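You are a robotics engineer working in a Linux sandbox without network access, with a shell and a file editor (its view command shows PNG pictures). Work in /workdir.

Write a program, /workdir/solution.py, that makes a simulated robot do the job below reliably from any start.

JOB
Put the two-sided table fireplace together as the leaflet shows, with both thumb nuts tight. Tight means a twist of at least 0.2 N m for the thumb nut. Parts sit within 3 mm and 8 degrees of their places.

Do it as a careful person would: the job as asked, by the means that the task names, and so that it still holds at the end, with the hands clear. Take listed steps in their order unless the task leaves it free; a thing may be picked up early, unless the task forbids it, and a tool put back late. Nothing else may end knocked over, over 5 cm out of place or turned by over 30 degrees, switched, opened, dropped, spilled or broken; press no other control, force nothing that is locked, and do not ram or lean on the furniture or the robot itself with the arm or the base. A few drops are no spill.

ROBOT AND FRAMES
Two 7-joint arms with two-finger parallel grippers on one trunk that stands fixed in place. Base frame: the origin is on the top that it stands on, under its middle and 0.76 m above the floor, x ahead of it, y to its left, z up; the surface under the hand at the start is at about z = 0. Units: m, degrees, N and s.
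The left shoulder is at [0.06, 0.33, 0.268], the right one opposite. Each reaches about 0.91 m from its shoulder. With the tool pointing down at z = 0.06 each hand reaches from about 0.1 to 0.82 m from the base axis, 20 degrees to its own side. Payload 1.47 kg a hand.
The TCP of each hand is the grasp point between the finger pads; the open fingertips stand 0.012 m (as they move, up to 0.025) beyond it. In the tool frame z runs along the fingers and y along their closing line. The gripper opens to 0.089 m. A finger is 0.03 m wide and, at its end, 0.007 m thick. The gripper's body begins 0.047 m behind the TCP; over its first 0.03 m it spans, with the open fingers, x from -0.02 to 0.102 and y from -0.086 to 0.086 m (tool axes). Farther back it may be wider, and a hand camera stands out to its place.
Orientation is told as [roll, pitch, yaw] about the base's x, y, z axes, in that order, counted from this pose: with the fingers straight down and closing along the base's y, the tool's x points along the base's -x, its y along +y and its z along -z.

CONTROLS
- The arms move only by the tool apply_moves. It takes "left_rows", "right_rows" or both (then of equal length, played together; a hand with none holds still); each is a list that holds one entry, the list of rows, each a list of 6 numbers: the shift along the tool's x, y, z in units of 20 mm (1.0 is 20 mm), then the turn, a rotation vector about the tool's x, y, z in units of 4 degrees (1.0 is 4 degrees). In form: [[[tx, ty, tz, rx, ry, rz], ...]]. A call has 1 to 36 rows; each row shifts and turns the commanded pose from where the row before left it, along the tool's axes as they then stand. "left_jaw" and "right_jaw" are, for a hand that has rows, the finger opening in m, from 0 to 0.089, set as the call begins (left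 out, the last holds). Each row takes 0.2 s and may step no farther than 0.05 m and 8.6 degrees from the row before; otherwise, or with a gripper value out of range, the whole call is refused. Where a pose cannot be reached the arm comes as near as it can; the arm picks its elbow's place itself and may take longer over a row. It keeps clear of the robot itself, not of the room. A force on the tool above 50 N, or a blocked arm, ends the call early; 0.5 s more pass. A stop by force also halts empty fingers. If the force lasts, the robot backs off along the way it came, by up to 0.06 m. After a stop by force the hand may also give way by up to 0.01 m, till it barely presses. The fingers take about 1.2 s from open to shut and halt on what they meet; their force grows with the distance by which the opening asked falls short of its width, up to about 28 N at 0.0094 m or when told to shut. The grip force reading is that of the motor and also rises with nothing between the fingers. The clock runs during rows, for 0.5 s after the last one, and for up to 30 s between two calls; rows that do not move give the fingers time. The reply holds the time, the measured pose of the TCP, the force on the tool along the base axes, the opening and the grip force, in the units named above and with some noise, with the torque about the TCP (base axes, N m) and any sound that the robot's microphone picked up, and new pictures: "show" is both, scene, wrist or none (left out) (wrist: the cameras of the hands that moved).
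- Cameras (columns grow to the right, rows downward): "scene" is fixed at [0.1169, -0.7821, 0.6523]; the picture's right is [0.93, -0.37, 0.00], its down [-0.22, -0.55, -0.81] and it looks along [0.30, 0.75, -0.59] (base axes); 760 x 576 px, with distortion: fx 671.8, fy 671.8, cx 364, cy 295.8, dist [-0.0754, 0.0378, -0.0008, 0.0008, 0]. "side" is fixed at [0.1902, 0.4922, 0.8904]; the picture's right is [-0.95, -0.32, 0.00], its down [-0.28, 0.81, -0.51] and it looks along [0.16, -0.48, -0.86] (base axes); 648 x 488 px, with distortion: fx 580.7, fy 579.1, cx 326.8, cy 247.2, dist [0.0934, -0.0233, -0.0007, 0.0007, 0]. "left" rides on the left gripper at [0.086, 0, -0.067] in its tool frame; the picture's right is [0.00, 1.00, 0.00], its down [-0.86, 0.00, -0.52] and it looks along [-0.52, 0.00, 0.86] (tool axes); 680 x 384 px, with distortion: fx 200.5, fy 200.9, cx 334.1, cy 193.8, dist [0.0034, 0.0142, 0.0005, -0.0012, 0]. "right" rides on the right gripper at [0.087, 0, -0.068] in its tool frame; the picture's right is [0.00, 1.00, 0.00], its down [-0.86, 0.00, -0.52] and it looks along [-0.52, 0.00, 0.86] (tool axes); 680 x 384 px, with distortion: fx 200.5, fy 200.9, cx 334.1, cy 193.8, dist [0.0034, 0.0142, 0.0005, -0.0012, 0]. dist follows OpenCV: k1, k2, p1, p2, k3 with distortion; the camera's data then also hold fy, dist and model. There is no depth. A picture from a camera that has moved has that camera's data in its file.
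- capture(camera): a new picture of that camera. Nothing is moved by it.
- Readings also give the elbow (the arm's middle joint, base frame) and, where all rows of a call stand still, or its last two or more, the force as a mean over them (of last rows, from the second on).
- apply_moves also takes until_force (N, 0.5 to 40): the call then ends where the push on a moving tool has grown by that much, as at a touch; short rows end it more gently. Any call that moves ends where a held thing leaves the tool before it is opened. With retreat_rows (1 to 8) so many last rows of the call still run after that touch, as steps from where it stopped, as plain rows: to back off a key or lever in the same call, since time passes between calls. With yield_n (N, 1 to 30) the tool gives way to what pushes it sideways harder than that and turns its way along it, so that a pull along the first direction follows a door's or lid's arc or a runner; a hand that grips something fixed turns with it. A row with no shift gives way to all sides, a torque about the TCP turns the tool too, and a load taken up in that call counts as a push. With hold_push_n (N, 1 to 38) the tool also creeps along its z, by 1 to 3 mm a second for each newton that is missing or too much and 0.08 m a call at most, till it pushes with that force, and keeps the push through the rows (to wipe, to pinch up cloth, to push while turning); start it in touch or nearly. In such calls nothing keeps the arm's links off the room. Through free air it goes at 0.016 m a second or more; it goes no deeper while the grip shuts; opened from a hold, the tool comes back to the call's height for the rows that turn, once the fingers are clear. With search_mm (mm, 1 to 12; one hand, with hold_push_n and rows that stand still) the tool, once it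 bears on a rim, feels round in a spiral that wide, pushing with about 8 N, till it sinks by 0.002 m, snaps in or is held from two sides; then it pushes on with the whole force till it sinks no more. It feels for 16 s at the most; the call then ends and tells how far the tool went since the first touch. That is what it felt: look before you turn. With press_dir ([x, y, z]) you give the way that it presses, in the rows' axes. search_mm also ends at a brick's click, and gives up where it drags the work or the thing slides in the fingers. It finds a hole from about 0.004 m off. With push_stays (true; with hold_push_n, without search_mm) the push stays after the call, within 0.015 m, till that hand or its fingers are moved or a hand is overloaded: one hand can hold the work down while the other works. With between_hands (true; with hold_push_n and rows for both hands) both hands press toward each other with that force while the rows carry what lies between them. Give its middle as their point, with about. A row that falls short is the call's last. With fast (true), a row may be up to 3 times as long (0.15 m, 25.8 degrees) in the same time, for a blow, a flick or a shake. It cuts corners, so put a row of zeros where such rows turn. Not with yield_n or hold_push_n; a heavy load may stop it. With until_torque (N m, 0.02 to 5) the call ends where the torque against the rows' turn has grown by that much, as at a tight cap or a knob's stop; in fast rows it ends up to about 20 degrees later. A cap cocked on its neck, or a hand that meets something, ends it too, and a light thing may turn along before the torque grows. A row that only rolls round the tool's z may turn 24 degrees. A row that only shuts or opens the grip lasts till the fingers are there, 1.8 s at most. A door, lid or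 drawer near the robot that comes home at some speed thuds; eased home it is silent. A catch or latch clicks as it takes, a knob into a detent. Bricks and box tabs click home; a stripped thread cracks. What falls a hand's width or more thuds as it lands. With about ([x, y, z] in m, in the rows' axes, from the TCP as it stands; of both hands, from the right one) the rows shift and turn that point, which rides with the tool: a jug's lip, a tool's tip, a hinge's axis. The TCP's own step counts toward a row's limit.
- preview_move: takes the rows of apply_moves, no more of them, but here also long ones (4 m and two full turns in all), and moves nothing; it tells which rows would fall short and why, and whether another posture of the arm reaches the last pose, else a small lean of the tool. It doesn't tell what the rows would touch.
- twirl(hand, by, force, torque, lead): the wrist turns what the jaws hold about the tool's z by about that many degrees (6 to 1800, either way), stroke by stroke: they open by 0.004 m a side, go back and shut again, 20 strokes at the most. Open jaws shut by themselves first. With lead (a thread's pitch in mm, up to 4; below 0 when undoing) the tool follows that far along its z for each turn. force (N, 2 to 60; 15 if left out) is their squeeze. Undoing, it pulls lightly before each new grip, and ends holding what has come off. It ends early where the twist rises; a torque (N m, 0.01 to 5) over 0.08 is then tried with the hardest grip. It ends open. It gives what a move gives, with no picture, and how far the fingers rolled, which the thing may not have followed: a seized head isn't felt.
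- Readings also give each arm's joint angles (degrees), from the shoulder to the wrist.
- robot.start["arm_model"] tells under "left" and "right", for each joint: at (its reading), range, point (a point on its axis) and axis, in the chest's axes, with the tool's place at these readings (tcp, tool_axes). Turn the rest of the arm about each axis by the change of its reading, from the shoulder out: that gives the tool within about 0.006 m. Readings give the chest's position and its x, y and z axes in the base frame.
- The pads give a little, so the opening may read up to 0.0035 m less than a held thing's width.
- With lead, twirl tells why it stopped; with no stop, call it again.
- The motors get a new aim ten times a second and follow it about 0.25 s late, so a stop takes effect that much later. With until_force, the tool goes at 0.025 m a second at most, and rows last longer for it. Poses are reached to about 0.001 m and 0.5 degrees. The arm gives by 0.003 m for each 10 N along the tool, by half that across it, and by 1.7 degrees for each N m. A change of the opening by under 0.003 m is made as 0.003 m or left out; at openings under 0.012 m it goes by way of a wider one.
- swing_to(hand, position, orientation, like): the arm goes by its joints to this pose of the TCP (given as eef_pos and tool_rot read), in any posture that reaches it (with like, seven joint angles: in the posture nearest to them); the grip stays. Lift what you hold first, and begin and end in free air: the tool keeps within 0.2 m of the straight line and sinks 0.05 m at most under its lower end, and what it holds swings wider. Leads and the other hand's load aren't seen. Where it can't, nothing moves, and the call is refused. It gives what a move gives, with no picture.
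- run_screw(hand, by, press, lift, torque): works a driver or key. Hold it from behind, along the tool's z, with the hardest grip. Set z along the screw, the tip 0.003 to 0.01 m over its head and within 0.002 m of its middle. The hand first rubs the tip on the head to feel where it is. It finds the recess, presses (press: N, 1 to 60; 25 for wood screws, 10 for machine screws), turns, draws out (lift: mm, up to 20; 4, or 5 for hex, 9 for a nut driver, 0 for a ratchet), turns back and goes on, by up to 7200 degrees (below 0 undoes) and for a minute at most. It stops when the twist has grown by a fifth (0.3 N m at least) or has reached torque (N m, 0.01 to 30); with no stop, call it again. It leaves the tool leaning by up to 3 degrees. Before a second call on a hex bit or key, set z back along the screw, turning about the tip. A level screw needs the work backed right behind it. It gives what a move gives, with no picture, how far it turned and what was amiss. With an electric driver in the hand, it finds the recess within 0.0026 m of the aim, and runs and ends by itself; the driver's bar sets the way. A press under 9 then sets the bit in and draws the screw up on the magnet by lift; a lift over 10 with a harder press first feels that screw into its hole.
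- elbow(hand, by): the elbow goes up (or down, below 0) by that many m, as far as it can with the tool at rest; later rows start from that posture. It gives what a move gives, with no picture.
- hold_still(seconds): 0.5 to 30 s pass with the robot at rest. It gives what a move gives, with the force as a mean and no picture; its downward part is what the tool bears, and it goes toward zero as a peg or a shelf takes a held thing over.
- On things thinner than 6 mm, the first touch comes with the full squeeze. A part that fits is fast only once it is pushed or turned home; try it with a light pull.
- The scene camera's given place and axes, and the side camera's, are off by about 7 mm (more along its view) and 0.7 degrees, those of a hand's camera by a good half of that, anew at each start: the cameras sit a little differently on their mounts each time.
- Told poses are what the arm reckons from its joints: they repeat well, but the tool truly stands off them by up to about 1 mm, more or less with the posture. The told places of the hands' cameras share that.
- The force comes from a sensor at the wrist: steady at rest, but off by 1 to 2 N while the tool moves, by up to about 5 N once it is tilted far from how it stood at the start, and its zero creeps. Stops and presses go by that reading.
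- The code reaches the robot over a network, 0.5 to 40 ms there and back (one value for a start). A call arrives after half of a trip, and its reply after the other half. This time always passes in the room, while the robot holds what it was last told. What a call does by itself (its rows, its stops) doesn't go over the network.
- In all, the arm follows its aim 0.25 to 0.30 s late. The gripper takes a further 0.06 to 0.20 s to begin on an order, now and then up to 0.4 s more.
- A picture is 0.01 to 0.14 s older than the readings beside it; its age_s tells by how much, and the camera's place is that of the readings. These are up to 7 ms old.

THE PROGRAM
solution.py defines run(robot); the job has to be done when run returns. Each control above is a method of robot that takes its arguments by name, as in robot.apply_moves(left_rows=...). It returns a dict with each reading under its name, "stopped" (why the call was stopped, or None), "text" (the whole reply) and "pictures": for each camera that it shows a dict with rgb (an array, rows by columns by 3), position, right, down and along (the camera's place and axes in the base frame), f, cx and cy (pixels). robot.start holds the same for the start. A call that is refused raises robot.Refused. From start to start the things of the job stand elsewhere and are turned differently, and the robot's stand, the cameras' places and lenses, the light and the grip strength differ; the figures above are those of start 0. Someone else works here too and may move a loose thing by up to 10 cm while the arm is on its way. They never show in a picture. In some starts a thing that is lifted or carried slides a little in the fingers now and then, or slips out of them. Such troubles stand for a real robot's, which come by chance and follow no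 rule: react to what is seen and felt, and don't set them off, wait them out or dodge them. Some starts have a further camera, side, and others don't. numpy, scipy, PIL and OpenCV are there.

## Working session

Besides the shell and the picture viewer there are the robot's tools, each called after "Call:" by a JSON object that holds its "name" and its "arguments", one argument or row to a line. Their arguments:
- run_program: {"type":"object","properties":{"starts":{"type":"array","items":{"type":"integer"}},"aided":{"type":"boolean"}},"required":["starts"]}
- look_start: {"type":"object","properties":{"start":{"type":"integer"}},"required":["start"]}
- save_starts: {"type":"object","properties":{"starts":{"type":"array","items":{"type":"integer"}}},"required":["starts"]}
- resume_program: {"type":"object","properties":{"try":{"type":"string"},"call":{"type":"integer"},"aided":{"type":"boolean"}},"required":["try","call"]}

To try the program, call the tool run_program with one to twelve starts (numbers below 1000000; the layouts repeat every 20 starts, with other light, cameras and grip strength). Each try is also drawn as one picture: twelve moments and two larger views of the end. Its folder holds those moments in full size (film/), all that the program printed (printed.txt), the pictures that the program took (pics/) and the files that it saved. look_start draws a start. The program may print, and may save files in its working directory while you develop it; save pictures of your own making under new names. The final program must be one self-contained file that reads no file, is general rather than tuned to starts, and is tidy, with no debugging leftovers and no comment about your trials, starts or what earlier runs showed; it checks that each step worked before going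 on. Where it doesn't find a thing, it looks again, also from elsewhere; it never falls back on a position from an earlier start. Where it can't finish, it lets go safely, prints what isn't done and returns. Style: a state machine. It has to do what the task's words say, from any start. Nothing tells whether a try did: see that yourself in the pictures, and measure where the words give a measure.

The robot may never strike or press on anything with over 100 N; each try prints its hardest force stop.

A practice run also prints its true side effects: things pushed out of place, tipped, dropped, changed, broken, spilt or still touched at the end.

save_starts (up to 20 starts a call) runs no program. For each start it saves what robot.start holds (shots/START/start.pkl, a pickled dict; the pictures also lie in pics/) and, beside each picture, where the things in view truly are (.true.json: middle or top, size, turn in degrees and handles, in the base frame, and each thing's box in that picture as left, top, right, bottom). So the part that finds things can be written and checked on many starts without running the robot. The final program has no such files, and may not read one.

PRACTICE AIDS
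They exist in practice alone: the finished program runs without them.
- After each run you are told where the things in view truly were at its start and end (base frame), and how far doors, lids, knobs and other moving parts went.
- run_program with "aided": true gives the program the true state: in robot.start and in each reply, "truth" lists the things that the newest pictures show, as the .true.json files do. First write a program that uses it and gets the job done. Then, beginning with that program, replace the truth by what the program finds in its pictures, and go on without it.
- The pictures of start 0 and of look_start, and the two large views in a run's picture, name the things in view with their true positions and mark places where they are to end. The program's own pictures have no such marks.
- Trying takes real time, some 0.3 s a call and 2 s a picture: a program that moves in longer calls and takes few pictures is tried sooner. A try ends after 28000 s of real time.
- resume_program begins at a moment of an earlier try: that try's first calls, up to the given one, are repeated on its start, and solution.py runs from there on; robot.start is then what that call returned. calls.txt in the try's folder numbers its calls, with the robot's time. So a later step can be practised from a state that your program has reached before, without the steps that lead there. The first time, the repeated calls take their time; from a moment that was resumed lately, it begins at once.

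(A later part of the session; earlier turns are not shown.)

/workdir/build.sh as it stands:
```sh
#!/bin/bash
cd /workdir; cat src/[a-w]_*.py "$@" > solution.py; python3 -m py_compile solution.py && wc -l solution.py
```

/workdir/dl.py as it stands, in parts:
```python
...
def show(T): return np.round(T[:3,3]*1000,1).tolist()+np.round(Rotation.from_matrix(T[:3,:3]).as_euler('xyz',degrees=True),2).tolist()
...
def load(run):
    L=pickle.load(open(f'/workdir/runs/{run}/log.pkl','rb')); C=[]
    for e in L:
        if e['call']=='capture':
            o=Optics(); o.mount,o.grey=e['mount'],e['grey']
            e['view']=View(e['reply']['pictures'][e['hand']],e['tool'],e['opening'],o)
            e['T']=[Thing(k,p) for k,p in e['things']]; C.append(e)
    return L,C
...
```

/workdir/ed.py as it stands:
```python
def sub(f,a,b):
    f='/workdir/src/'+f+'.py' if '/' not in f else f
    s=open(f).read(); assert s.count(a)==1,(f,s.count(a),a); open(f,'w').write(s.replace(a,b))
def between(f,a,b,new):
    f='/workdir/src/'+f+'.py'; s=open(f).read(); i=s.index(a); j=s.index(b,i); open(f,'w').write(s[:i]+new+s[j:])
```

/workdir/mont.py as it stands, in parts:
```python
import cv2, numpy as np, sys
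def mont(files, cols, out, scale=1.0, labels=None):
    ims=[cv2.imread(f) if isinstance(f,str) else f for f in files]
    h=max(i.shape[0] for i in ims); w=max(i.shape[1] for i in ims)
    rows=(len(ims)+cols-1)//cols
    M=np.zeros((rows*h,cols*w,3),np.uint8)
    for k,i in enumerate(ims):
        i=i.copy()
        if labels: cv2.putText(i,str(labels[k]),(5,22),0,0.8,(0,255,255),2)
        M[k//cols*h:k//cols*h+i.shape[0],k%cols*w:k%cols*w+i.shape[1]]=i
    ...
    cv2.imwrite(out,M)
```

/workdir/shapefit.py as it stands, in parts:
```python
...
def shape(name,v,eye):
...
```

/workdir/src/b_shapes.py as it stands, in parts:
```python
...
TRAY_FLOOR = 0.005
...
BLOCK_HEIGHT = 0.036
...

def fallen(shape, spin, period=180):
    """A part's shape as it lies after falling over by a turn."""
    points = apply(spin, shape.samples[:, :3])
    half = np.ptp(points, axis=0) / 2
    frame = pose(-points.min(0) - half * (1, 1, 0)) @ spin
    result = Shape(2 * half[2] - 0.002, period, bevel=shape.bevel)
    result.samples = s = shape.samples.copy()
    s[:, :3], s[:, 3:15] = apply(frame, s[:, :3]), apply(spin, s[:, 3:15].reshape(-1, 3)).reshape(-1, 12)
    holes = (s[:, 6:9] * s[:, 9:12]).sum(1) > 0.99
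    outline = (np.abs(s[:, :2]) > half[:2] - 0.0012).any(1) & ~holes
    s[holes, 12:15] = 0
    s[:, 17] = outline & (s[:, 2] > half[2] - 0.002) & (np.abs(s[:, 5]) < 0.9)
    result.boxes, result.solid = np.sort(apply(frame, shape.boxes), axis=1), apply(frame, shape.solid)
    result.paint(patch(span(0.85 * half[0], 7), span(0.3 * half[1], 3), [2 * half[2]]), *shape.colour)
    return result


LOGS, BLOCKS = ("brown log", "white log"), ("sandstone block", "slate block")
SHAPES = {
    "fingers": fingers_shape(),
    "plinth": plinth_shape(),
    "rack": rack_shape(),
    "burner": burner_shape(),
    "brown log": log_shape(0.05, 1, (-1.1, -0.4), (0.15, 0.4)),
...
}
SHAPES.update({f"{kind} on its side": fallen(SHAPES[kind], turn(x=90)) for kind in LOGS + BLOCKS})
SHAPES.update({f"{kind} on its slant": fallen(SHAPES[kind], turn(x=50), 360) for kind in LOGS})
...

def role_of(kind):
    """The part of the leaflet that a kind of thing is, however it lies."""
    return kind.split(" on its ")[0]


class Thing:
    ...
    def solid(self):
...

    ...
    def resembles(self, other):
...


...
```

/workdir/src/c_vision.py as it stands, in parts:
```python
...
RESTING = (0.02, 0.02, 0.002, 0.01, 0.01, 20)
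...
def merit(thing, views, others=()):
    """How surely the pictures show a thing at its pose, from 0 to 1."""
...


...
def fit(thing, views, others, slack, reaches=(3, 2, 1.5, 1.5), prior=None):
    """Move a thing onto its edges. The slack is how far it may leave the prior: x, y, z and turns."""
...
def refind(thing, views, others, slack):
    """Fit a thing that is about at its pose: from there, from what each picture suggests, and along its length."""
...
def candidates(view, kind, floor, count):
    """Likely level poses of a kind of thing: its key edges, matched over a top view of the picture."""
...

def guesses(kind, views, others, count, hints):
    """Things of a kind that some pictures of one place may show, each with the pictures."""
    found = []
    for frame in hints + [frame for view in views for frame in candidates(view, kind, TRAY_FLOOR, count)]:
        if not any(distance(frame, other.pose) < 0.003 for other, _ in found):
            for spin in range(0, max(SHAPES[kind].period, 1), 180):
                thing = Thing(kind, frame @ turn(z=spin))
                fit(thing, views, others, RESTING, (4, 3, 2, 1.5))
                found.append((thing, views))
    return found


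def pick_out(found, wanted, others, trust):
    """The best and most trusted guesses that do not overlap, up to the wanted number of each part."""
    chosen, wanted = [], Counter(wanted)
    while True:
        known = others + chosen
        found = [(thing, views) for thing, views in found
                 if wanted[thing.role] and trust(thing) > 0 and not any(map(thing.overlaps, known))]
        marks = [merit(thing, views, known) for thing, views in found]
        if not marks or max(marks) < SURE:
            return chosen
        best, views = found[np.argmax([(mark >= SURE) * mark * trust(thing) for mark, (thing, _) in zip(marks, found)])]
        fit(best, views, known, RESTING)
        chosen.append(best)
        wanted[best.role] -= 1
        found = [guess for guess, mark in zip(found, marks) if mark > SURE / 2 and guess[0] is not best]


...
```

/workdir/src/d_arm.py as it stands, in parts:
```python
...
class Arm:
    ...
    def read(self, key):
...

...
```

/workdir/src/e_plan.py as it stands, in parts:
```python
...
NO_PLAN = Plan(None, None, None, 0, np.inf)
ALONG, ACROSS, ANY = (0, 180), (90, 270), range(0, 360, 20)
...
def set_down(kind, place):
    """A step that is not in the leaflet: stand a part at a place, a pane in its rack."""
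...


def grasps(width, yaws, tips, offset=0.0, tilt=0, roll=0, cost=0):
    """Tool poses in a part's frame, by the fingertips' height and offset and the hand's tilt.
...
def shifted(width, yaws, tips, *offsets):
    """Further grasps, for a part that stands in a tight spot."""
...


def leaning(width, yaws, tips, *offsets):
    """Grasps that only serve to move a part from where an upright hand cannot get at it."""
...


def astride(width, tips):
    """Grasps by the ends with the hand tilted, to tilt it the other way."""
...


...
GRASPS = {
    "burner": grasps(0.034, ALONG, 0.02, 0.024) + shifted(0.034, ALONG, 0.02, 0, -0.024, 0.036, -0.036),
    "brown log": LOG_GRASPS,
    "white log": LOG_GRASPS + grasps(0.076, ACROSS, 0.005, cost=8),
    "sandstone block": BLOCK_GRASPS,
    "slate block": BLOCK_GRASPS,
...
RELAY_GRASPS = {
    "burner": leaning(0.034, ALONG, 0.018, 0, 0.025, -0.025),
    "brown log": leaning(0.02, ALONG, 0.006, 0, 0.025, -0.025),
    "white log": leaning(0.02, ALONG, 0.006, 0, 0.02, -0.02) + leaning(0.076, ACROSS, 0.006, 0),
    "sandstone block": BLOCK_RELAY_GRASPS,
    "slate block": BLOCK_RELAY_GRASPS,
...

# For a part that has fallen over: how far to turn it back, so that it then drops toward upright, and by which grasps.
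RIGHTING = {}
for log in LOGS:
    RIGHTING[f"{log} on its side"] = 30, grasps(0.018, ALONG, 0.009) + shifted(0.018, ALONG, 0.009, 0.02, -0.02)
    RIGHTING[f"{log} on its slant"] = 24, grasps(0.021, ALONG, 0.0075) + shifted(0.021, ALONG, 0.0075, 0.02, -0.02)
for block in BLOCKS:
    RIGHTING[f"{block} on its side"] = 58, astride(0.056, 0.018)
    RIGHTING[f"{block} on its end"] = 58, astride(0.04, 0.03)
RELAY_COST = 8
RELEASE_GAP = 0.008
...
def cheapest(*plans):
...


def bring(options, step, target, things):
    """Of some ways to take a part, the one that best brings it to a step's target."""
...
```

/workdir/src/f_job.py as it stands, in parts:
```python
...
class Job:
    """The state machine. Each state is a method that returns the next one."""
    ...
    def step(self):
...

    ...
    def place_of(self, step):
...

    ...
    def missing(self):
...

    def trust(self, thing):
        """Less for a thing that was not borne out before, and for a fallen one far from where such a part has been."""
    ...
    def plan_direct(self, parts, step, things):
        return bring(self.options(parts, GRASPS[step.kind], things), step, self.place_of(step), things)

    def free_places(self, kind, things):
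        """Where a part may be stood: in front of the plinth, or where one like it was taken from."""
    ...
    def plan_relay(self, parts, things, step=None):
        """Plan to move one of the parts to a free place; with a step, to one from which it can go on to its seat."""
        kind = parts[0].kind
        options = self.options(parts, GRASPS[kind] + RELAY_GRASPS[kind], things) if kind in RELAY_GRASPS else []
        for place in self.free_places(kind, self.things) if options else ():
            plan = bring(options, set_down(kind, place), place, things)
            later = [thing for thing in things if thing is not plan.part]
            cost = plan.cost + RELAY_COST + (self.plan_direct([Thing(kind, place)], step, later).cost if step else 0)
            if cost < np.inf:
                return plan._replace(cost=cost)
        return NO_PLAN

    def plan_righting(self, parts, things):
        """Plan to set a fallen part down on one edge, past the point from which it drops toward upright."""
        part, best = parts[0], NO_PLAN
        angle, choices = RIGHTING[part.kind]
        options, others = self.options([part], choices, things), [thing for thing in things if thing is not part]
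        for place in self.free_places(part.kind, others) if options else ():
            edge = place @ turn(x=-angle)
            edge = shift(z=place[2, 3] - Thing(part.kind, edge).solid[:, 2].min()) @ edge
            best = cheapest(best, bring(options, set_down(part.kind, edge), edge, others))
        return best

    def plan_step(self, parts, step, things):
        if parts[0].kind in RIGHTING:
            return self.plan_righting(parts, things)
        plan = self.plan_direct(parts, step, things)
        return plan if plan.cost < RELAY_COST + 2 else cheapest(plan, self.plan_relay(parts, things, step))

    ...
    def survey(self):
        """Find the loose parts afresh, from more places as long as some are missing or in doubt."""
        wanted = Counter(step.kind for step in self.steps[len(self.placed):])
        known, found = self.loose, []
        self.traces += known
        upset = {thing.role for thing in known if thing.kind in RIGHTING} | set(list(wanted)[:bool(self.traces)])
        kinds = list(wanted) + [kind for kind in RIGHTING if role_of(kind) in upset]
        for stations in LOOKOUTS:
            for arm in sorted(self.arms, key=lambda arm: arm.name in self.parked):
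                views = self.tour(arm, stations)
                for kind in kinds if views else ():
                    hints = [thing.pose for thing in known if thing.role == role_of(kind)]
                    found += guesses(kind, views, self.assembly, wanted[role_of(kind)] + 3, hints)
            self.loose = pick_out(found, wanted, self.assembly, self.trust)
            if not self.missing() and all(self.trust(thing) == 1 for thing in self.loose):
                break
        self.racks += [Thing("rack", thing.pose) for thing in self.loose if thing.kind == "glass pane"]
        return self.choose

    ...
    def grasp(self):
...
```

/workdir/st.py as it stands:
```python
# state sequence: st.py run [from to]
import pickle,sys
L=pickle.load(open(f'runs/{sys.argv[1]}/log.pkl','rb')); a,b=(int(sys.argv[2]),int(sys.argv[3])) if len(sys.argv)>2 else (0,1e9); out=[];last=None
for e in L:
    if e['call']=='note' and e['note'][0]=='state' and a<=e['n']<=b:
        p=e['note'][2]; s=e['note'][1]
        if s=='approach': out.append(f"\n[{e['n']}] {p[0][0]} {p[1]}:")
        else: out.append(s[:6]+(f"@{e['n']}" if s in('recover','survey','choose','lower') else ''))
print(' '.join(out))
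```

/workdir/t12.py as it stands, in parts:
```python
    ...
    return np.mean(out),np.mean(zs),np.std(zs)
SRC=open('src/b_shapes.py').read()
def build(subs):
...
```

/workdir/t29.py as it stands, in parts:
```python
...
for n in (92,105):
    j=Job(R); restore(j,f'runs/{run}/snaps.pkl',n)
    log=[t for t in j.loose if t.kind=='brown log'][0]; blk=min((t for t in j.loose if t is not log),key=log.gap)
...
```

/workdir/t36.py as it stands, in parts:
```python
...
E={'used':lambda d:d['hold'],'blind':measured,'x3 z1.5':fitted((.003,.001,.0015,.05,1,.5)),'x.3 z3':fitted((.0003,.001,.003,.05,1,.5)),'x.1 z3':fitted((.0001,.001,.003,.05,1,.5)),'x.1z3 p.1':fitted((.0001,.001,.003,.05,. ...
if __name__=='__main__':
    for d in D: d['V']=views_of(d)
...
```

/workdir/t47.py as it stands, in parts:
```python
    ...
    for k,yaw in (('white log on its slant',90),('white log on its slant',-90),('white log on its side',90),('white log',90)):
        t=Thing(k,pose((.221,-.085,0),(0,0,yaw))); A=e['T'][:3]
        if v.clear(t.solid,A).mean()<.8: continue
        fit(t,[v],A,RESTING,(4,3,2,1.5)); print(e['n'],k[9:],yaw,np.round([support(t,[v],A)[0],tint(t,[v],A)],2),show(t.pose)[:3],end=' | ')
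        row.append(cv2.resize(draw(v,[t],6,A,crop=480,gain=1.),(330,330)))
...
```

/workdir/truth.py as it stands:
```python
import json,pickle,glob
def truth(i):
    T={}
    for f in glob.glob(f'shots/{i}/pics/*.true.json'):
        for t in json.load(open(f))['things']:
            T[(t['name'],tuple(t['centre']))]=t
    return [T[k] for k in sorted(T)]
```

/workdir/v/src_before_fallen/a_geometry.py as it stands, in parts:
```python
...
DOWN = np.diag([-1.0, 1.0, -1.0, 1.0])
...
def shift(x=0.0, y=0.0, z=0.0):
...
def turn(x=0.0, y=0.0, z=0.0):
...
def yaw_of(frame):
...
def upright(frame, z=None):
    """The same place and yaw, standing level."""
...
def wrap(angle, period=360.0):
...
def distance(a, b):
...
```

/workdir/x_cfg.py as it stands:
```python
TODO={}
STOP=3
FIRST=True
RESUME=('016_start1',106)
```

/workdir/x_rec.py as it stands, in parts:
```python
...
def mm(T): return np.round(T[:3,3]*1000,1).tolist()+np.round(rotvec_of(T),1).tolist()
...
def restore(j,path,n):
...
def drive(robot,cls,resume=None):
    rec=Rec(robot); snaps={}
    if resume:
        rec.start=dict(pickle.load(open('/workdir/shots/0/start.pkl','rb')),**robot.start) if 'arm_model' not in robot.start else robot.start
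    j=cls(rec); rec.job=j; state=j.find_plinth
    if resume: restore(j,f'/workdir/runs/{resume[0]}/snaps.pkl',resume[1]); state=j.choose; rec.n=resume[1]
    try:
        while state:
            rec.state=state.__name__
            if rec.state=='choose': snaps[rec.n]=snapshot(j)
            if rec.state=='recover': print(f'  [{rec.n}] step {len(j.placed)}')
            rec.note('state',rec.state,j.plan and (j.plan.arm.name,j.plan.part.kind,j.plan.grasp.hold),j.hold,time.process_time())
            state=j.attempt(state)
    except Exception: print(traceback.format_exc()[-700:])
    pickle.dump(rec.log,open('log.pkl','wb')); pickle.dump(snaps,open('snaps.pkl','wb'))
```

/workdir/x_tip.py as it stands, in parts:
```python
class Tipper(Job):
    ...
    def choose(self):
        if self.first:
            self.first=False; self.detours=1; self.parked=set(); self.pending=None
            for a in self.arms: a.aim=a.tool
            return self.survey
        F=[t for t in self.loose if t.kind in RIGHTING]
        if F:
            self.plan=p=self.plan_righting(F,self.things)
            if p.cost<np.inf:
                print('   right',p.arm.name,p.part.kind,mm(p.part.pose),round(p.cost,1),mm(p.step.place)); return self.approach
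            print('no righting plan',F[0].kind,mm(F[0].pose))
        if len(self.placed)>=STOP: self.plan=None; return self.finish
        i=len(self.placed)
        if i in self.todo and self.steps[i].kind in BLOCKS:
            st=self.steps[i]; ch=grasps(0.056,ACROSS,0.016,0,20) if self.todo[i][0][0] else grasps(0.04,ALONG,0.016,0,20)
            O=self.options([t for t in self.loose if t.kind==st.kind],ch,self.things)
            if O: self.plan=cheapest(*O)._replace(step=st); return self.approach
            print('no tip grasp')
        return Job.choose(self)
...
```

View /workdir/v/m.png

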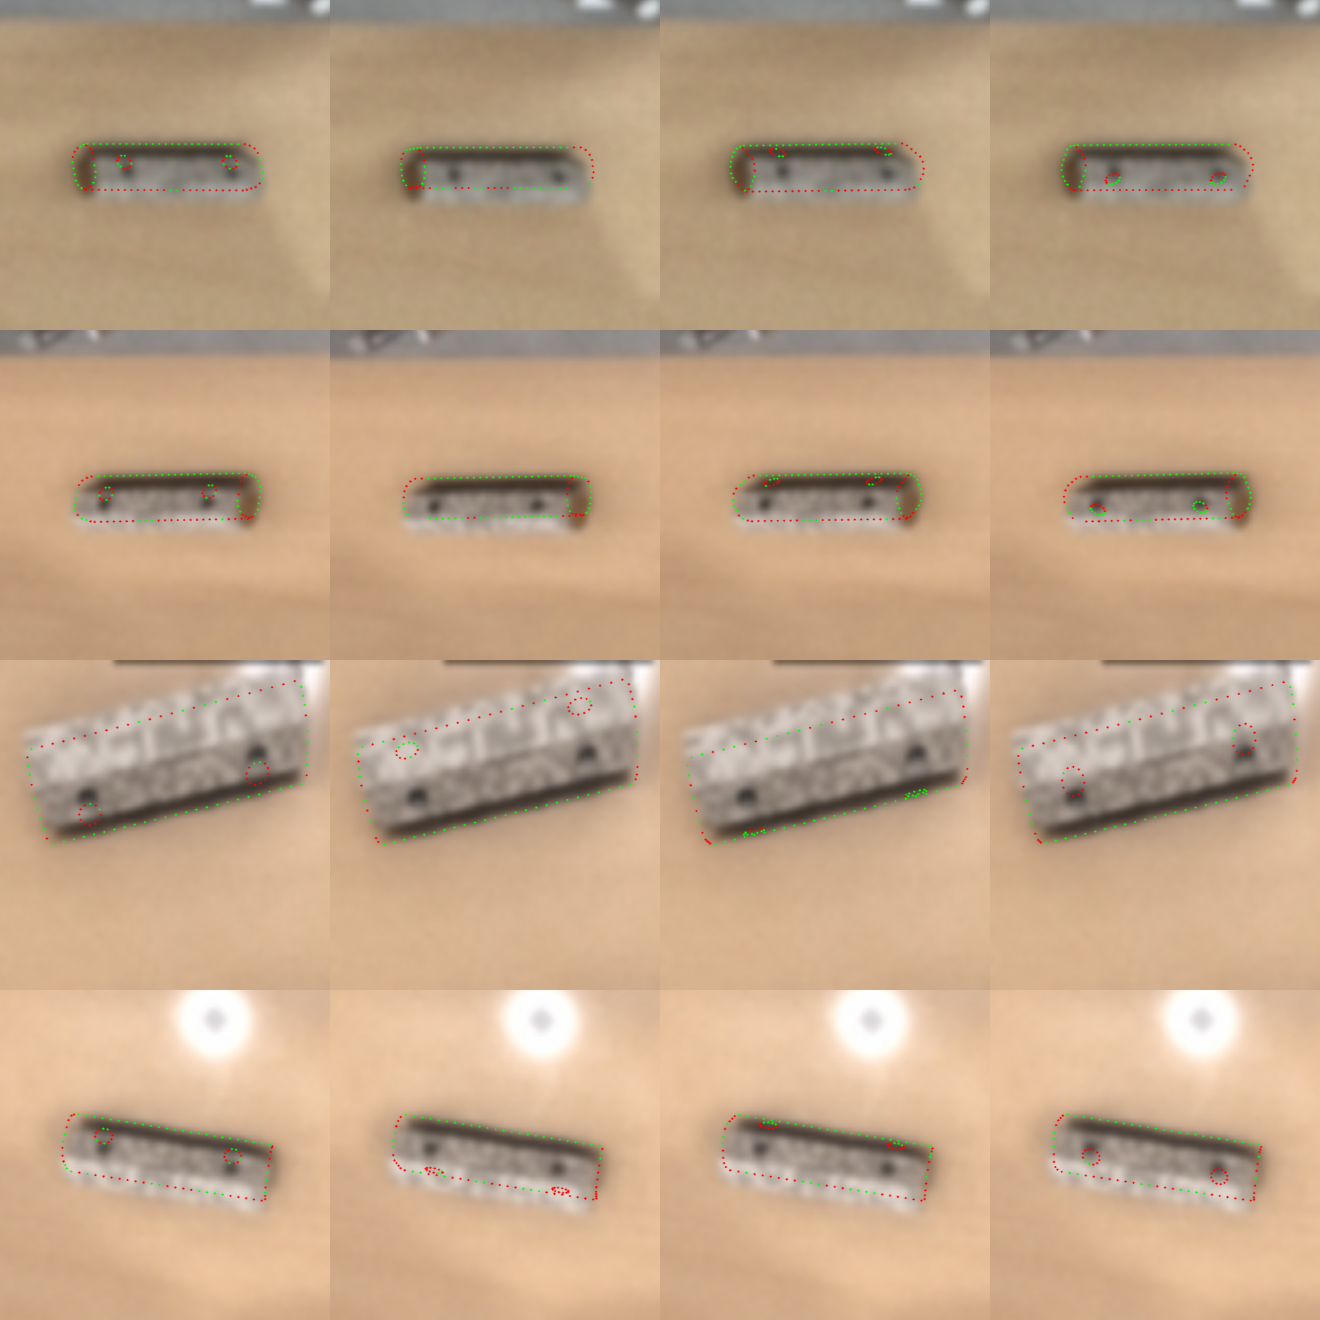

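```bash
cd /workdir && python3 - <<'E'
exec(open('ed.py').read())
sub('b_shapes','''    s[holes, 12:15] = 0
''','''    s[holes, 12:15] *= dark_holes
''')
sub('b_shapes','''def fallen(shape, spin, period=180):''','''def fallen(shape, spin, period=180, dark_holes=True):''')
between('b_shapes','SHAPES.update({f"{kind} on its side"','\n\ndef role_of','''for log in LOGS:
    SHAPES[f"{log} on its side"] = fallen(SHAPES[log], turn(x=90))
    SHAPES[f"{log} on its slant"] = fallen(SHAPES[log], turn(x=50), period=360)
for block in BLOCKS:
    SHAPES[f"{block} on its side"] = fallen(SHAPES[block], turn(x=90), dark_holes=False)
    SHAPES[f"{block} on its end"] = fallen(SHAPES[block], turn(x=90) @ turn(z=90), dark_holes=False)
''')
E
sed -i 's/pose((.221,-.085,0)/pose((.218,-.085,0)/; s/fit(t,\[v\],A,RESTING,(4,3,2,1.5))/nudge(t,v,A,.003); fit(t,[v],A,RESTING,(1.5,1.5))/' t47.py; python3 t47.py | sed 's/on its //g'
```

```text
218  slant 90 [0.66 0.97] [216.5, -85.2, 0.2] | 218  slant -90 [0.68 0.79] [215.6, -84.9, 0.1] | 218  side 90 [0.41 1.  ] [221.7, -81.4, -0.2] | 218  90 [0.45 1.  ] [221.5, -85.0, -0.6] | 
225  slant 90 [0.66 1.  ] [215.4, -83.7, 0.1] | 225  slant -90 [0.68 1.  ] [215.3, -84.0, 0.2] | 225  side 90 [0.44 0.92] [221.5, -86.7, -0.1] | 225  90 [0.52 0.85] [221.8, -84.9, -0.0] | 
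228  slant 90 [0.7 1. ] [217.3, -86.2, 0.5] | 228  slant -90 [0.39 1.  ] [217.1, -82.1, -1.5] | 228  side 90 [0.51 0.84] [222.0, -86.3, 0.5] | 228  90 [0.34 0.97] [221.2, -86.3, 0.7] | 
231  slant 90 [0.7 1. ] [216.4, -84.4, -0.7] | 231  slant -90 [0.49 1.  ] [216.7, -84.8, -0.0] | 231  side 90 [0.35 1.  ] [220.4, -85.1, -0.2] | 231  90 [0.36 1.  ] [221.7, -85.2, -0.2] | 
235  slant 90 [0.72 1.  ] [217.8, -84.9, 0.3] | 235  slant -90 [0.55 1.  ] [217.5, -84.9, 0.7] | 235  side 90 [0.53 1.  ] [222.0, -84.9, -0.3] | 235  90 [0.36 1.  ] [221.2, -84.7, -0.1] | 
238  slant 90 [0.74 1.  ] [215.7, -85.0, -0.9] | 238  slant -90 [0.52 1.  ] [216.0, -85.0, -0.3] | 238  side 90 [0.46 1.  ] [222.0, -82.8, 0.0] | 238  90 [0.34 1.  ] [221.1, -85.1, 0.1] | 
```

View /workdir/v/m.png

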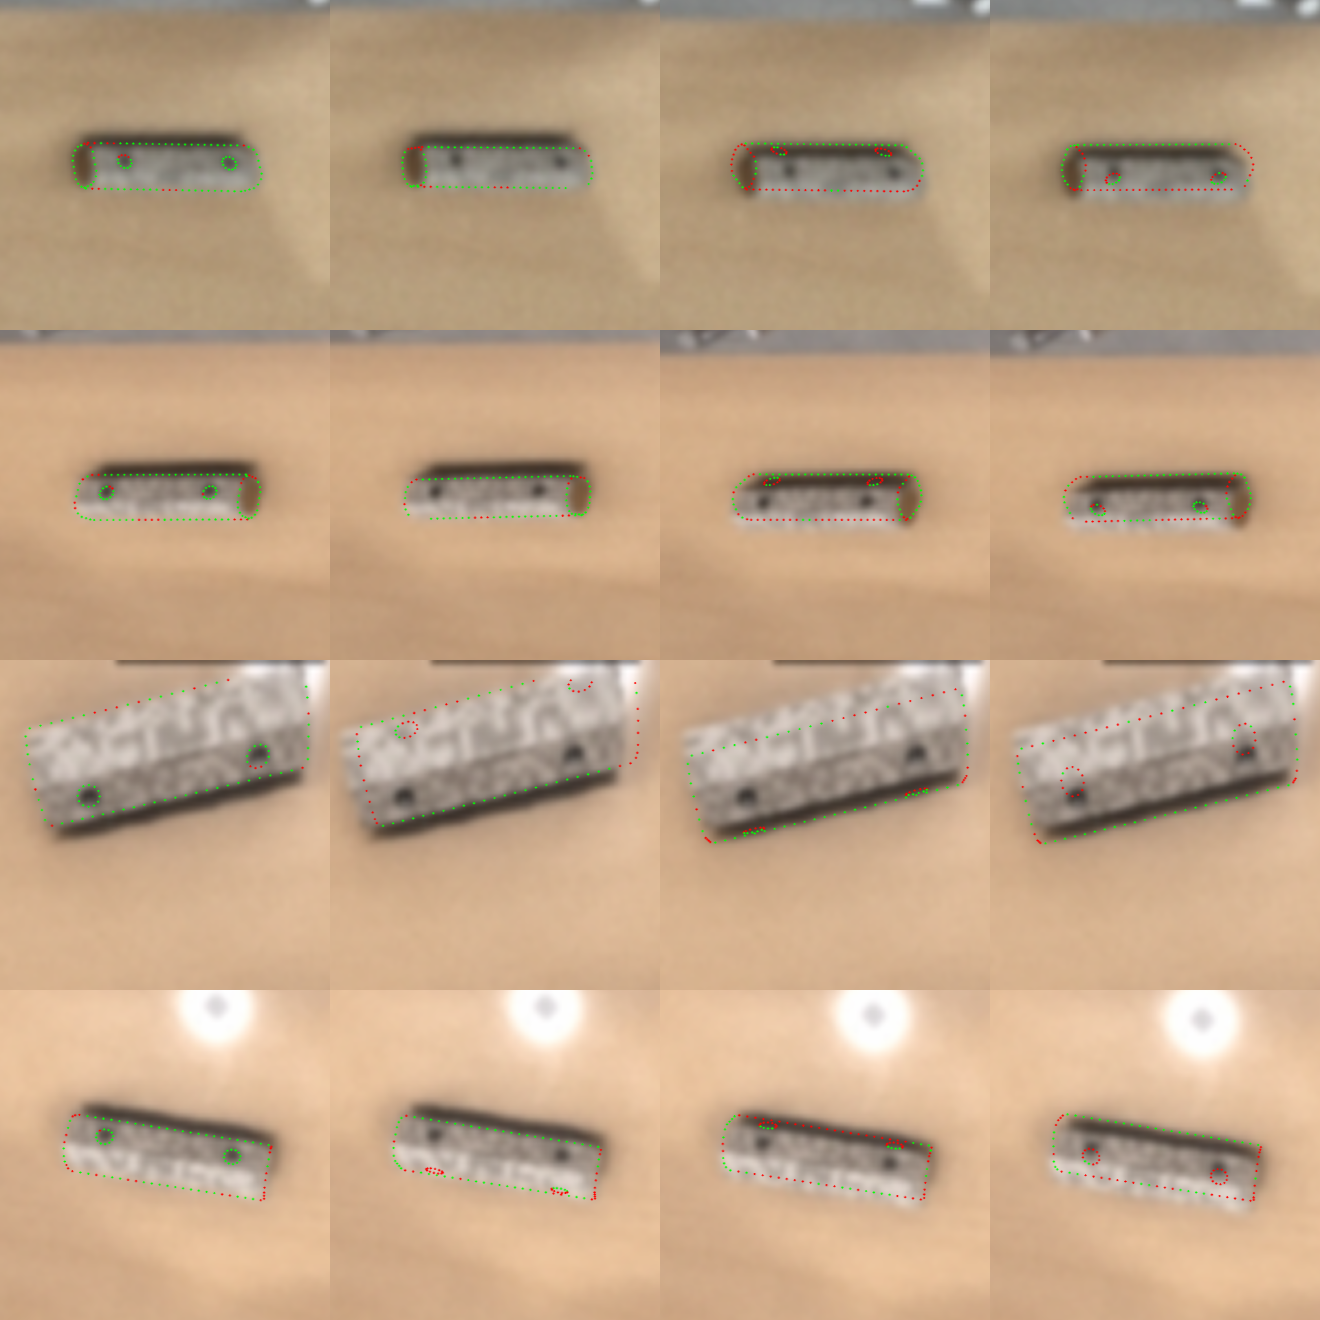

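```bash
cd /workdir && python3 - <<'E'
exec(open('ed.py').read())
between('c_vision','def guesses(','def pick_out','''def guesses(kind, views, others, count, hints):
    """Things of a kind that some pictures of one place may show."""
    found = []
    for frame in hints + [frame for view in views for frame in candidates(view, kind, TRAY_FLOOR, count)]:
        if not any(distance(frame, other.pose) < 0.003 for other in found):
            for spin in range(0, max(SHAPES[kind].period, 1), 180):
                found.append(Thing(kind, frame @ turn(z=spin)))
                fit(found[-1], views, others, RESTING, (4, 3, 2, 1.5))
    return found


''')
sub('c_vision','''                 if wanted[thing.role] and trust(thing) > 0 and not any(map(thing.overlaps, known))]''','''                 if wanted[thing.role] and not any(map(thing.overlaps, known))]''')
sub('c_vision','''    """The best and most trusted guesses that do not overlap, up to the wanted number of each part."""''','''    """Of some guesses, each with its pictures, the best and most trusted ones, up to the wanted number of each part."""''')
sub('f_job',"        known, found = self.loose, []\n","        known, found, every_view = self.loose, [], []\n")
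sub('f_job','''                for kind in kinds if views else ():
                    hints = [thing.pose for thing in known if thing.role == role_of(kind)]
                    found += guesses(kind, views, self.assembly, wanted[role_of(kind)] + 3, hints)
''','''                every_view += views
                for kind in kinds if views else ():
                    hints = [thing.pose for thing in known if thing.role == role_of(kind)]
                    for thing in guesses(kind, views, self.assembly, wanted[role_of(kind)] + 3, hints):
                        if kind not in RIGHTING:
                            found.append((thing, views))
                        elif self.trust(thing) > 0:
                            refind(thing, views, self.assembly, RESTING)
                            found.append((thing, every_view))
''')
E
cat > t48.py <<'E'
# replay a logged survey: t48.py run a b [role]
exec(open('dl.py').read())
def replay(run,a,b,role=None,L=None,C=None,quiet=False):
    if L is None: L,C=load(run)
    S=[e for e in C if a<=e['n']<=b and e['state']=='survey']; G=[[S[0]]]
    for e in S[1:]:
        if e['hand']==G[-1][-1]['hand'] and len(G[-1])<2: G[-1].append(e)
        else: G.append([e])
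    class R: start=pickle.load(open('shots/0/start.pkl','rb'))
    j=Job(R); T=S[0]['T']; n=S[0]['step']; j.plinth,j.placed,j.loose=T[0],T[1:1+n],T[1+n:]
    j.tour=lambda arm,st:[e['view'] for e in G.pop(0)] if G else []
    global pick_out
    old=pick_out; last={}
    def po(found,*a): last['f']=found; return old(found,*a)
    pick_out=po; t0=time.time(); j.survey(); pick_out=old
    if role:
        M=sorted([(merit(t,v,j.assembly+[x for x in j.loose if x.role!=role]),j.trust(t),i) for i,(t,v) in enumerate(last['f']) if t.role==role])[::-1]; seen=[]
        for m,tr,i in M:
            t=last['f'][i][0]
            if len(seen)<5 and not any(t.resembles(o) and abs(wrap(yaw_of(t.pose)-yaw_of(o.pose),t.shape.period))<40 for o in seen): seen.append(t); print('  ',round(m,2),round(tr,2),t.kind[len(role):],show(t.pose)[:3],show(t.pose)[5])
        print(run,a,'chosen',[(t.kind,show(t.pose)[:2],show(t.pose)[5]) for t in j.loose if t.role==role],'missing',dict(j.missing()),'left',len(G),round(time.time()-t0),'s')
    return j,len(G)
if __name__=='__main__' and len(sys.argv)>3: replay(sys.argv[1],int(sys.argv[2]),int(sys.argv[3]),sys.argv[4])
E
(python3 t48.py 024_start1 106 144 "white log"; python3 t48.py 023_start19 364 397 "slate block") > v/o1.txt 2>&1 & (python3 t48.py 024_start1 212 248 "white log"; python3 t48.py 022_start19 202 235 "sandstone block") > v/o2.txt 2>&1; wait; cat v/o1.txt v/o2.txt
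```

```text
   0.53 1.0  [295.6, -283.3, 4.9] 99.37
   0.47 0.97  on its side [189.9, -205.9, 0.2] 39.94
   0.36 1.0  [114.5, 295.2, 5.0] 38.94
   0.35 1.0  [186.8, -208.2, 5.5] 39.49
   0.35 1.0  [114.9, -292.9, 5.1] 140.09
024_start1 106 chosen [('white log on its side', [189.9, -205.9], 39.94)] missing {} left 0 168 s
   0.81 1.0  [278.3, 284.2, 2.6] 92.01
   0.58 1.0  on its side [218.2, 185.0, 4.9] 89.67
   0.4 1.0  [537.9, -188.5, 7.0] 88.79
   0.39 1.0  on its side [280.1, 283.8, 3.4] 92.08
   0.38 1.0  [215.6, 185.2, 6.9] 88.31
023_start19 364 chosen [('slate block', [278.3, 284.2], 92.01), ('slate block on its side', [218.2, 185.0], 89.67)] missing {} left 0 115 s
   0.65 1.0  on its slant [217.0, -84.9, 0.8] 90.68
   0.49 1.0  on its slant [217.8, -84.8, 3.4] -89.89
   0.49 1.0  [224.2, -86.1, 1.6] -91.28
   0.45 1.0  [529.2, -233.9, 3.1] 91.62
   0.44 1.0  on its side [222.2, -84.8, -0.1] 89.77
024_start1 212 chosen [('white log on its slant', [217.0, -84.9], 90.68)] missing {} left 0 167 s
Traceback (most recent call last):
  File "/workdir/t48.py", line 23, in <module>
    if __name__=='__main__' and len(sys.argv)>3: replay(sys.argv[1],int(sys.argv[2]),int(sys.argv[3]),sys.argv[4])
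                                                 ~~~~~~^^^^^^^^^^^^^^^^^^^^^^^^^^^^^^^^^^^^^^^^^^^^^^^^^^^^^^^^^^^
  File "/workdir/t48.py", line 4, in replay
    if L is None: L,C=load(run)
                      ~~~~^^^^^
  File "<string>", line 32, in load
  File "/workdir/src/b_shapes.py", line 285, in __init__
    self.kind, self.role, self.shape, self.pose = kind, role_of(kind), SHAPES[kind], frame
                                                                       ~~~~~~^^^^^^
KeyError: 'burner on its side'
```

```bash
cd /workdir && cat > t49.py <<'E'
# regression of first surveys: t49.py runs...
src=open('t48.py').read().replace("if __name__=='__main__'","if 0"); exec(src)
for run in sys.argv[1:]:
    S=pickle.load(open(f'runs/{run}/snaps.pkl','rb')); n=min(S); old=[Thing(k[1],k[2]) for k in S[n]['d']['loose']]
    j,left=replay(run,0,n)
    bad=[(t.kind,show(t.pose)[:2]) for t in j.loose if not any(t.kind==o.kind and distance(t.pose,o.pose)<.004 for o in old)]
    print(run,len(old),len(j.loose),'left',left,bad,dict(j.missing()),flush=True)
E
R=$(ls runs | grep -E '^(014|016|017|019)_'); A=$(echo "$R" | awk 'NR%2'); B=$(echo "$R" | awk '!(NR%2)'); python3 t49.py $A > v/o1.txt 2>&1 & python3 t49.py $B > v/o2.txt 2>&1; wait; cat v/o1.txt v/o2.txt
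```

```text
Still running in the background as job /tmp/bash_jobs.1000/1a7997109537 (pid 8458).
```

```bash
cd /workdir && cat v/o1.txt v/o2.txt | cut -c1-200
```

```text
014_start12 14 14 left 0 [] {}
014_start4 14 14 left 0 [] {}
014_start7 14 14 left 0 [] {}
016_start1 14 14 left 0 [] {}
016_start20 14 14 left 0 [] {}
017_start13 14 14 left 0 [] {}
017_start15 14 14 left 0 [] {}
017_start9 14 14 left 0 [] {}
019_start16 14 14 left 0 [] {}
019_start19 14 14 left 0 [] {}
019_start27 14 14 left 0 [] {}
014_start2 14 14 left 0 [] {}
014_start6 14 14 left 0 [] {}
014_start8 14 14 left 0 [] {}
016_start2 14 14 left 0 [] {}
016_start8 14 14 left 0 [] {}
017_start14 14 14 left 0 [] {}
017_start2 14 14 left 0 [] {}
019_start13 14 14 left 0 [] {}
019_start18 14 14 left 0 [] {}
019_start24 14 14 left 0 [] {}
```

```bash
cd /workdir; ./build.sh x_rec.py x_cfg.py x_tip.py
```

```text
1787 solution.py
```

Call:
{"name": "resume_program", "arguments": {
  "try": "016_start1",
  "call": 121
}}

```text
start 1: the program ran to its end; ended at 2186 s after 344 calls; force stops 0; side effects: none; picture: runs/025_start1/film.png
truly, at the start (base frame, m): burner middle [0.391, 0.175, 0.035], turned -89.0 degrees; brown log middle [0.449, 0.174, 0.014], turned -93.0 degrees; white log middle [0.169, -0.232, 0.009], turned 39.0 degrees; sandstone block middle [0.194, 0.225, 0.023], turned -3.0 degrees; sandstone block middle [0.333, 0.127, 0.023], turned -2.0 degrees; slate block middle [0.194, 0.152, 0.023], turned 4.0 degrees; slate block middle [0.264, 0.205, 0.023], turned -151.0 degrees; sandstone block middle [0.334, 0.223, 0.023], turned 1.0 degrees; sandstone block middle [0.263, 0.128, 0.023], turned 2.0 degrees; glass pane middle [0.415, -0.265, 0.066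], turned 0.0 degrees; glass pane middle [0.415, -0.307, 0.066], turned 0.0 degrees; fireplace hood middle [0.34, -0.405, 0.029], turned 0.0 degrees; thumb nut middle [0.258, -0.296, 0.013], turned 1.0 degrees; thumb nut middle [0.3, -0.307, 0.013], turned 175.0 degrees; kettle lid middle [0.484, 0.396, 0.215], turned to -0.0 degrees (shut 0.0, open 82.0); fireplace plinth middle [0.37, -0.085, 0.078], turned -90.0 degrees
truly, at the end (base frame, m): burner middle [0.371, -0.085, 0.05], turned -90.0 degrees; brown log middle [0.371, -0.085, 0.059], turned -90.0 degrees; white log middle [0.19, -0.206, 0.01], turned 39.0 degrees; sandstone block middle [0.333, 0.127, 0.023], turned -2.0 degrees; sandstone block middle [0.334, 0.223, 0.023], turned 1.0 degrees; glass pane middle [0.415, -0.265, 0.066], turned 0.0 degrees; glass pane middle [0.415, -0.307, 0.066], turned 0.0 degrees; fireplace hood middle [0.34, -0.405, 0.029], turned 0.0 degrees; thumb nut middle [0.258, -0.296, 0.013], turned 1.0 degrees; thumb nut middle [0.3, -0.307, 0.013], turned 175.0 degrees; kettle lid middle [0.484, 0.396, 0.215], turned to -0.0 degrees (shut 0.0, open 82.0); kettle middle [0.457, 0.404, 0.114], turned 165.0 degrees; water jug middle [0.24, 0.47, 0.105], turned 110.0 degrees; poetry book middle [0.3, -0.66, 0.033], turned 85.0 degrees; kettle switch middle [0.459, 0.503, 0.038], turned to 0.0 degrees (shut 0.0, open 14.0); travel book middle [0.3, -0.66, 0.012], turned 98.0 degrees
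truly, parts that move: kettle lid turns from 0 (shut) to 82 (open) degrees: -0 at the start, -0 to -0 on the way, -0 at the end; kettle switch turns from 0 (shut) to 14 (open) degrees: 0 at the start, 0 to 0 on the way, 0 at the end
no righting plan white log on its side [190.7, -206.3, 1.1, -0.0, 0.0, 38.9]
choose: no way to take the white log is clear
  [144] step 2
no righting plan white log on its side [189.7, -206.1, 0.2, -0.0, -0.0, 39.7]
choose: no way to take the white log is clear
  [180] step 2
approach: the white log is not where it was seen
  [196] step 2
no righting plan white log on its side [189.9, -205.9, 0.1, -0.0, 0.0, 39.4]
choose: no way to take the white log is clear
  [233] step 2
no righting plan white log on its side [189.6, -205.8, -0.0, -0.0, -0.0, 38.8]
choose: no way to take the white log is clear
  [269] step 2
no righting plan white log on its side [189.5, -205.9, -0.3, -0.0, 0.0, 38.2]
choose: no way to take the white log is clear
  [305] step 2
no righting plan white log on its side [190.2, -205.9, 0.7, -0.0, 0.0, 39.5]
choose: no way to take the white log is clear
  [341] step 2
no righting plan white log on its side [190.1, -206.2, 0.3, -0.0, 0.0, 39.6]
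choose: no way to take the white log is clear
  [377] step 2
no righting plan white log on its side [189.4, -205.8, -1.0, -0.0, 0.0, 38.5]
choose: no way to take the white log is clear
  [413] step 2
no righting plan white log on its side [189.8, -205.8, 0.3, -0.0, 0.0, 39.3]
choose: no way to take the white log is clear
Not done: place the white log, place the sandstone block, place the sandstone block, place the slate block, place the slate block, place the sandstone block, place the sandstone block, place the glass pane, place the glass pane, place the hood, place the thumb nut, place the thumb nut
```

```bash
cd /workdir; python3 - <<'E'
exec(open('ed.py').read())
between('e_plan','# For a part that has fallen over','RELAY_COST','''# How far to turn back a part that has fallen over, so that it then drops toward upright.
RIGHTING = {}


def add_righting(kind, angle, choices, relay_choices):
    RIGHTING[kind], GRASPS[kind], RELAY_GRASPS[kind] = angle, choices, relay_choices


for log in LOGS:
    for lie, angle, width, tips in (("side", 30, 0.018, 0.009), ("slant", 24, 0.021, 0.0075)):
        add_righting(f"{log} on its {lie}", angle, grasps(width, ALONG, tips) + shifted(width, ALONG, tips, 0.02, -0.02),
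                     leaning(width, ALONG, tips, 0, 0.02, -0.02))
for block in BLOCKS:
    for lie, width, tips in (("side", 0.056, 0.018), ("end", 0.04, 0.03)):
        add_righting(f"{block} on its {lie}", 58, astride(width, tips),
                     leaning(width, ACROSS, tips, 0) + leaning(BLOCK_HEIGHT, ALONG, tips, 0))

''')
sub('f_job','''        return bring(self.options(parts, GRASPS[step.kind], things), step, self.place_of(step), things)
''','''        if parts[0].kind in RIGHTING:
            return self.plan_righting(parts[0], things)
        return bring(self.options(parts, GRASPS[step.kind], things), step, self.place_of(step), things)
''')
between('f_job','    def plan_righting(','        plan = self.plan_direct(parts, step, things)','''    def plan_righting(self, part, things):
        """Plan to set a fallen part down on one edge, past the point from which it drops toward upright."""
        options, best = self.options([part], GRASPS[part.kind], things), NO_PLAN
        others = [thing for thing in things if thing is not part]
        for place in self.free_places(part.kind, others) if options else ():
            edge = place @ turn(x=-RIGHTING[part.kind])
            edge = shift(z=place[2, 3] - Thing(part.kind, edge).solid[:, 2].min()) @ edge
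            best = cheapest(best, bring(options, set_down(part.kind, edge), edge, others))
        return best

    def plan_step(self, parts, step, things):
''')
sub('/workdir/x_tip.py','''        F=[t for t in self.loose if t.kind in RIGHTING]
        if F:
            self.plan=p=self.plan_righting(F,self.things)''','''        F=[t for t in self.loose if t.kind in RIGHTING]
        if F:
            self.plan=p=self.plan_step(F[:1],self.steps[len(self.placed)],self.things)''')
E
cat t7.py; cat > t50.py <<'E'
exec(open('dl.py').read()); exec(open('x_rec.py').read())
class R: start=pickle.load(open('shots/1/start.pkl','rb'))
j=Job(R); restore(j,'runs/025_start1/snaps.pkl',144); j.choose(); p=j.plan
print(p.arm.name,p.part.kind,p.cost,mm(p.step.place),mm(p.grasp.take@DOWN))
p.part.pose=j.seat; j.choose(); p=j.plan
print(p.arm.name,p.part.kind,p.cost,mm(p.step.place),mm(p.grasp.take@DOWN))
E
time python3 t50.py
```

```text
# planner Monte Carlo: t7.py seed first last ; one random part is moved just before its step
exec(open('dl.py').read())
from truth import truth
PL=pickle.load(open('v/plinths.pkl','rb')); rng=np.random.default_rng(int(sys.argv[1])); MOVE=int(sys.argv[1])>0
class R: pass
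for s in range(int(sys.argv[2]),int(sys.argv[3])):
    R.start=pickle.load(open(f'shots/{s}/start.pkl','rb')); j=Job(R); j.plinth=Thing('plinth',PL[s]); t0=time.time()
    j.loose=[t for t in true_things(truth(s)) if t.kind!='plinth']; j.racks=[Thing('rack',t.pose) for t in j.loose if t.kind=='glass pane']
    trays=[t for t in truth(s) if 'tray' in t['name']]; line=f'{s}: '; moved=set()
    for it in range(30):
        if len(j.placed)==14: break
        try:
            j.choose(); p=j.plan.part
            if MOVE and p.kind!='glass pane' and len(j.placed) not in moved:
                moved.add(len(j.placed)); old=p.pose
                for _ in range(200):
                    a=rng.uniform(0,6.28); q=Thing(p.kind,pose(rng.uniform(.03,.1)*np.array([np.cos(a),np.sin(a),0]))@old@turn(z=rng.uniform(-10,10)))
                    ok=any((np.abs(q.solid[:,:2]-t['centre'][:2])<(.155,.1)).all() for t in trays) or not trays
                    if ok and all(min(q.gap(o),o.gap(q))>.006 for o in j.things if o is not p): p.pose=q.pose; break
                j.choose()
        except Trouble as e:
            st=j.steps[len(j.placed)]; line+=f'NONE({st.kind} {[show(t.pose)[:2] for t in j.loose if t.kind==st.kind]}) '; j.plan=Plan(j.arms[0],[t for t in j.loose if t.kind==st.kind][0],None,0,0,st)
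        pl=j.plan; j.vacated.insert(0,Thing(pl.part.kind,upright(pl.part.pose))); pl.part.pose=j.seat
        if pl.grasp: line+=f"{pl.arm.name[0]}{pl.cost:.0f}{'' if j.step.final else '[R '+pl.part.kind[:5]+' t%d'%lean_of(pl.grasp.take@DOWN)+']'} "
        if j.step.final: j.loose.remove(pl.part); j.placed.append(pl.part)
    print(line,round(time.time()-t0),flush=True)
right white log on its side 10.196047639098982 [229.3, -85.1, 0.0, 0.0, 0.0, 90.0] [26.4, -0.0, 34.5, 23.5, -0.0, 178.5]
left white log on its side 0.21213818379470537 [229.3, -85.1, 2.0, -23.5, -23.5, 87.8] [0.0, 0.0, 33.8, 0.0, 0.0, 180.0]
real	0m2.126s
user	0m1.935s
sys	0m0.181s
```

```bash
cd /workdir && ./build.sh x_rec.py x_cfg.py x_tip.py
```

```text
1795 solution.py
```

Call:
{"name": "resume_program", "arguments": {
  "try": "016_start1",
  "call": 121
}}

```text
start 1: the program ran to its end; ended at 1247 s after 253 calls; force stops 0; side effects: none; picture: runs/026_start1/film.png
truly, at the start (base frame, m): burner middle [0.391, 0.175, 0.035], turned -89.0 degrees; brown log middle [0.449, 0.174, 0.014], turned -93.0 degrees; white log middle [0.169, -0.232, 0.009], turned 39.0 degrees; sandstone block middle [0.194, 0.225, 0.023], turned -3.0 degrees; sandstone block middle [0.333, 0.127, 0.023], turned -2.0 degrees; slate block middle [0.194, 0.152, 0.023], turned 4.0 degrees; slate block middle [0.264, 0.205, 0.023], turned -151.0 degrees; sandstone block middle [0.334, 0.223, 0.023], turned 1.0 degrees; sandstone block middle [0.263, 0.128, 0.023], turned 2.0 degrees; glass pane middle [0.415, -0.265, 0.066], turned 0.0 degrees; glass pane middle [0.415, -0.307, 0.066], turned 0.0 degrees; fireplace hood middle [0.34, -0.405, 0.029], turned 0.0 degrees; thumb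 nut middle [0.258, -0.296, 0.013], turned 1.0 degrees; thumb nut middle [0.3, -0.307, 0.013], turned 175.0 degrees; kettle lid middle [0.484, 0.396, 0.215], turned to -0.0 degrees (shut 0.0, open 82.0); fireplace plinth middle [0.37, -0.085, 0.078], turned -90.0 degrees
truly, at the end (base frame, m): burner middle [0.37, -0.085, 0.05], turned -90.0 degrees; brown log middle [0.37, -0.084, 0.059], turned -89.0 degrees; white log middle [0.37, -0.085, 0.077], turned -90.0 degrees; sandstone block middle [0.194, 0.225, 0.023], turned -3.0 degrees; sandstone block middle [0.333, 0.127, 0.023], turned -2.0 degrees; slate block middle [0.194, 0.152, 0.023], turned 4.0 degrees; sandstone block middle [0.334, 0.223, 0.023], turned 1.0 degrees; sandstone block middle [0.263, 0.128, 0.023], turned 2.0 degrees; glass pane middle [0.415, -0.265, 0.066], turned 0.0 degrees; glass pane middle [0.415, -0.307, 0.066], turned 0.0 degrees; fireplace hood middle [0.34, -0.405, 0.029], turned 0.0 degrees; thumb nut middle [0.258, -0.296, 0.013], turned 1.0 degrees; thumb nut middle [0.3, -0.307, 0.013], turned 175.0 degrees; kettle lid middle [0.484, 0.396, 0.215], turned to -0.0 degrees (shut 0.0, open 82.0); kettle middle [0.457, 0.404, 0.114], turned 165.0 degrees; water jug middle [0.24, 0.47, 0.105], turned 110.0 degrees
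truly, parts that move: kettle lid turns from 0 (shut) to 82 (open) degrees: -0 at the start, -0 to -0 on the way, -0 at the end; kettle switch turns from 0 (shut) to 14 (open) degrees: 0 at the start, 0 to 0 on the way, 0 at the end
   right right white log on its side [190.7, -206.2, 1.2, -0.0, 0.0, 38.9] 10.2 [229.3, -85.1, 0.0, 0.0, 0.0, 90.0]
approach: the white log is not where it was seen
  [189] step 2
   right left white log on its side [228.9, -85.2, -0.3, 0.0, 0.0, 91.0] 3.2 [229.3, -85.1, 2.0, -23.5, -23.5, 87.8]
   right left white log on its slant [218.0, -85.8, 1.2, 0.0, -0.0, 90.2] 3.1 [229.3, -5.1, 0.7, -24.0, 0.0, -0.0]
Not done: place the sandstone block, place the sandstone block, place the slate block, place the slate block, place the sandstone block, place the sandstone block, place the glass pane, place the glass pane, place the hood, place the thumb nut, place the thumb nut
```

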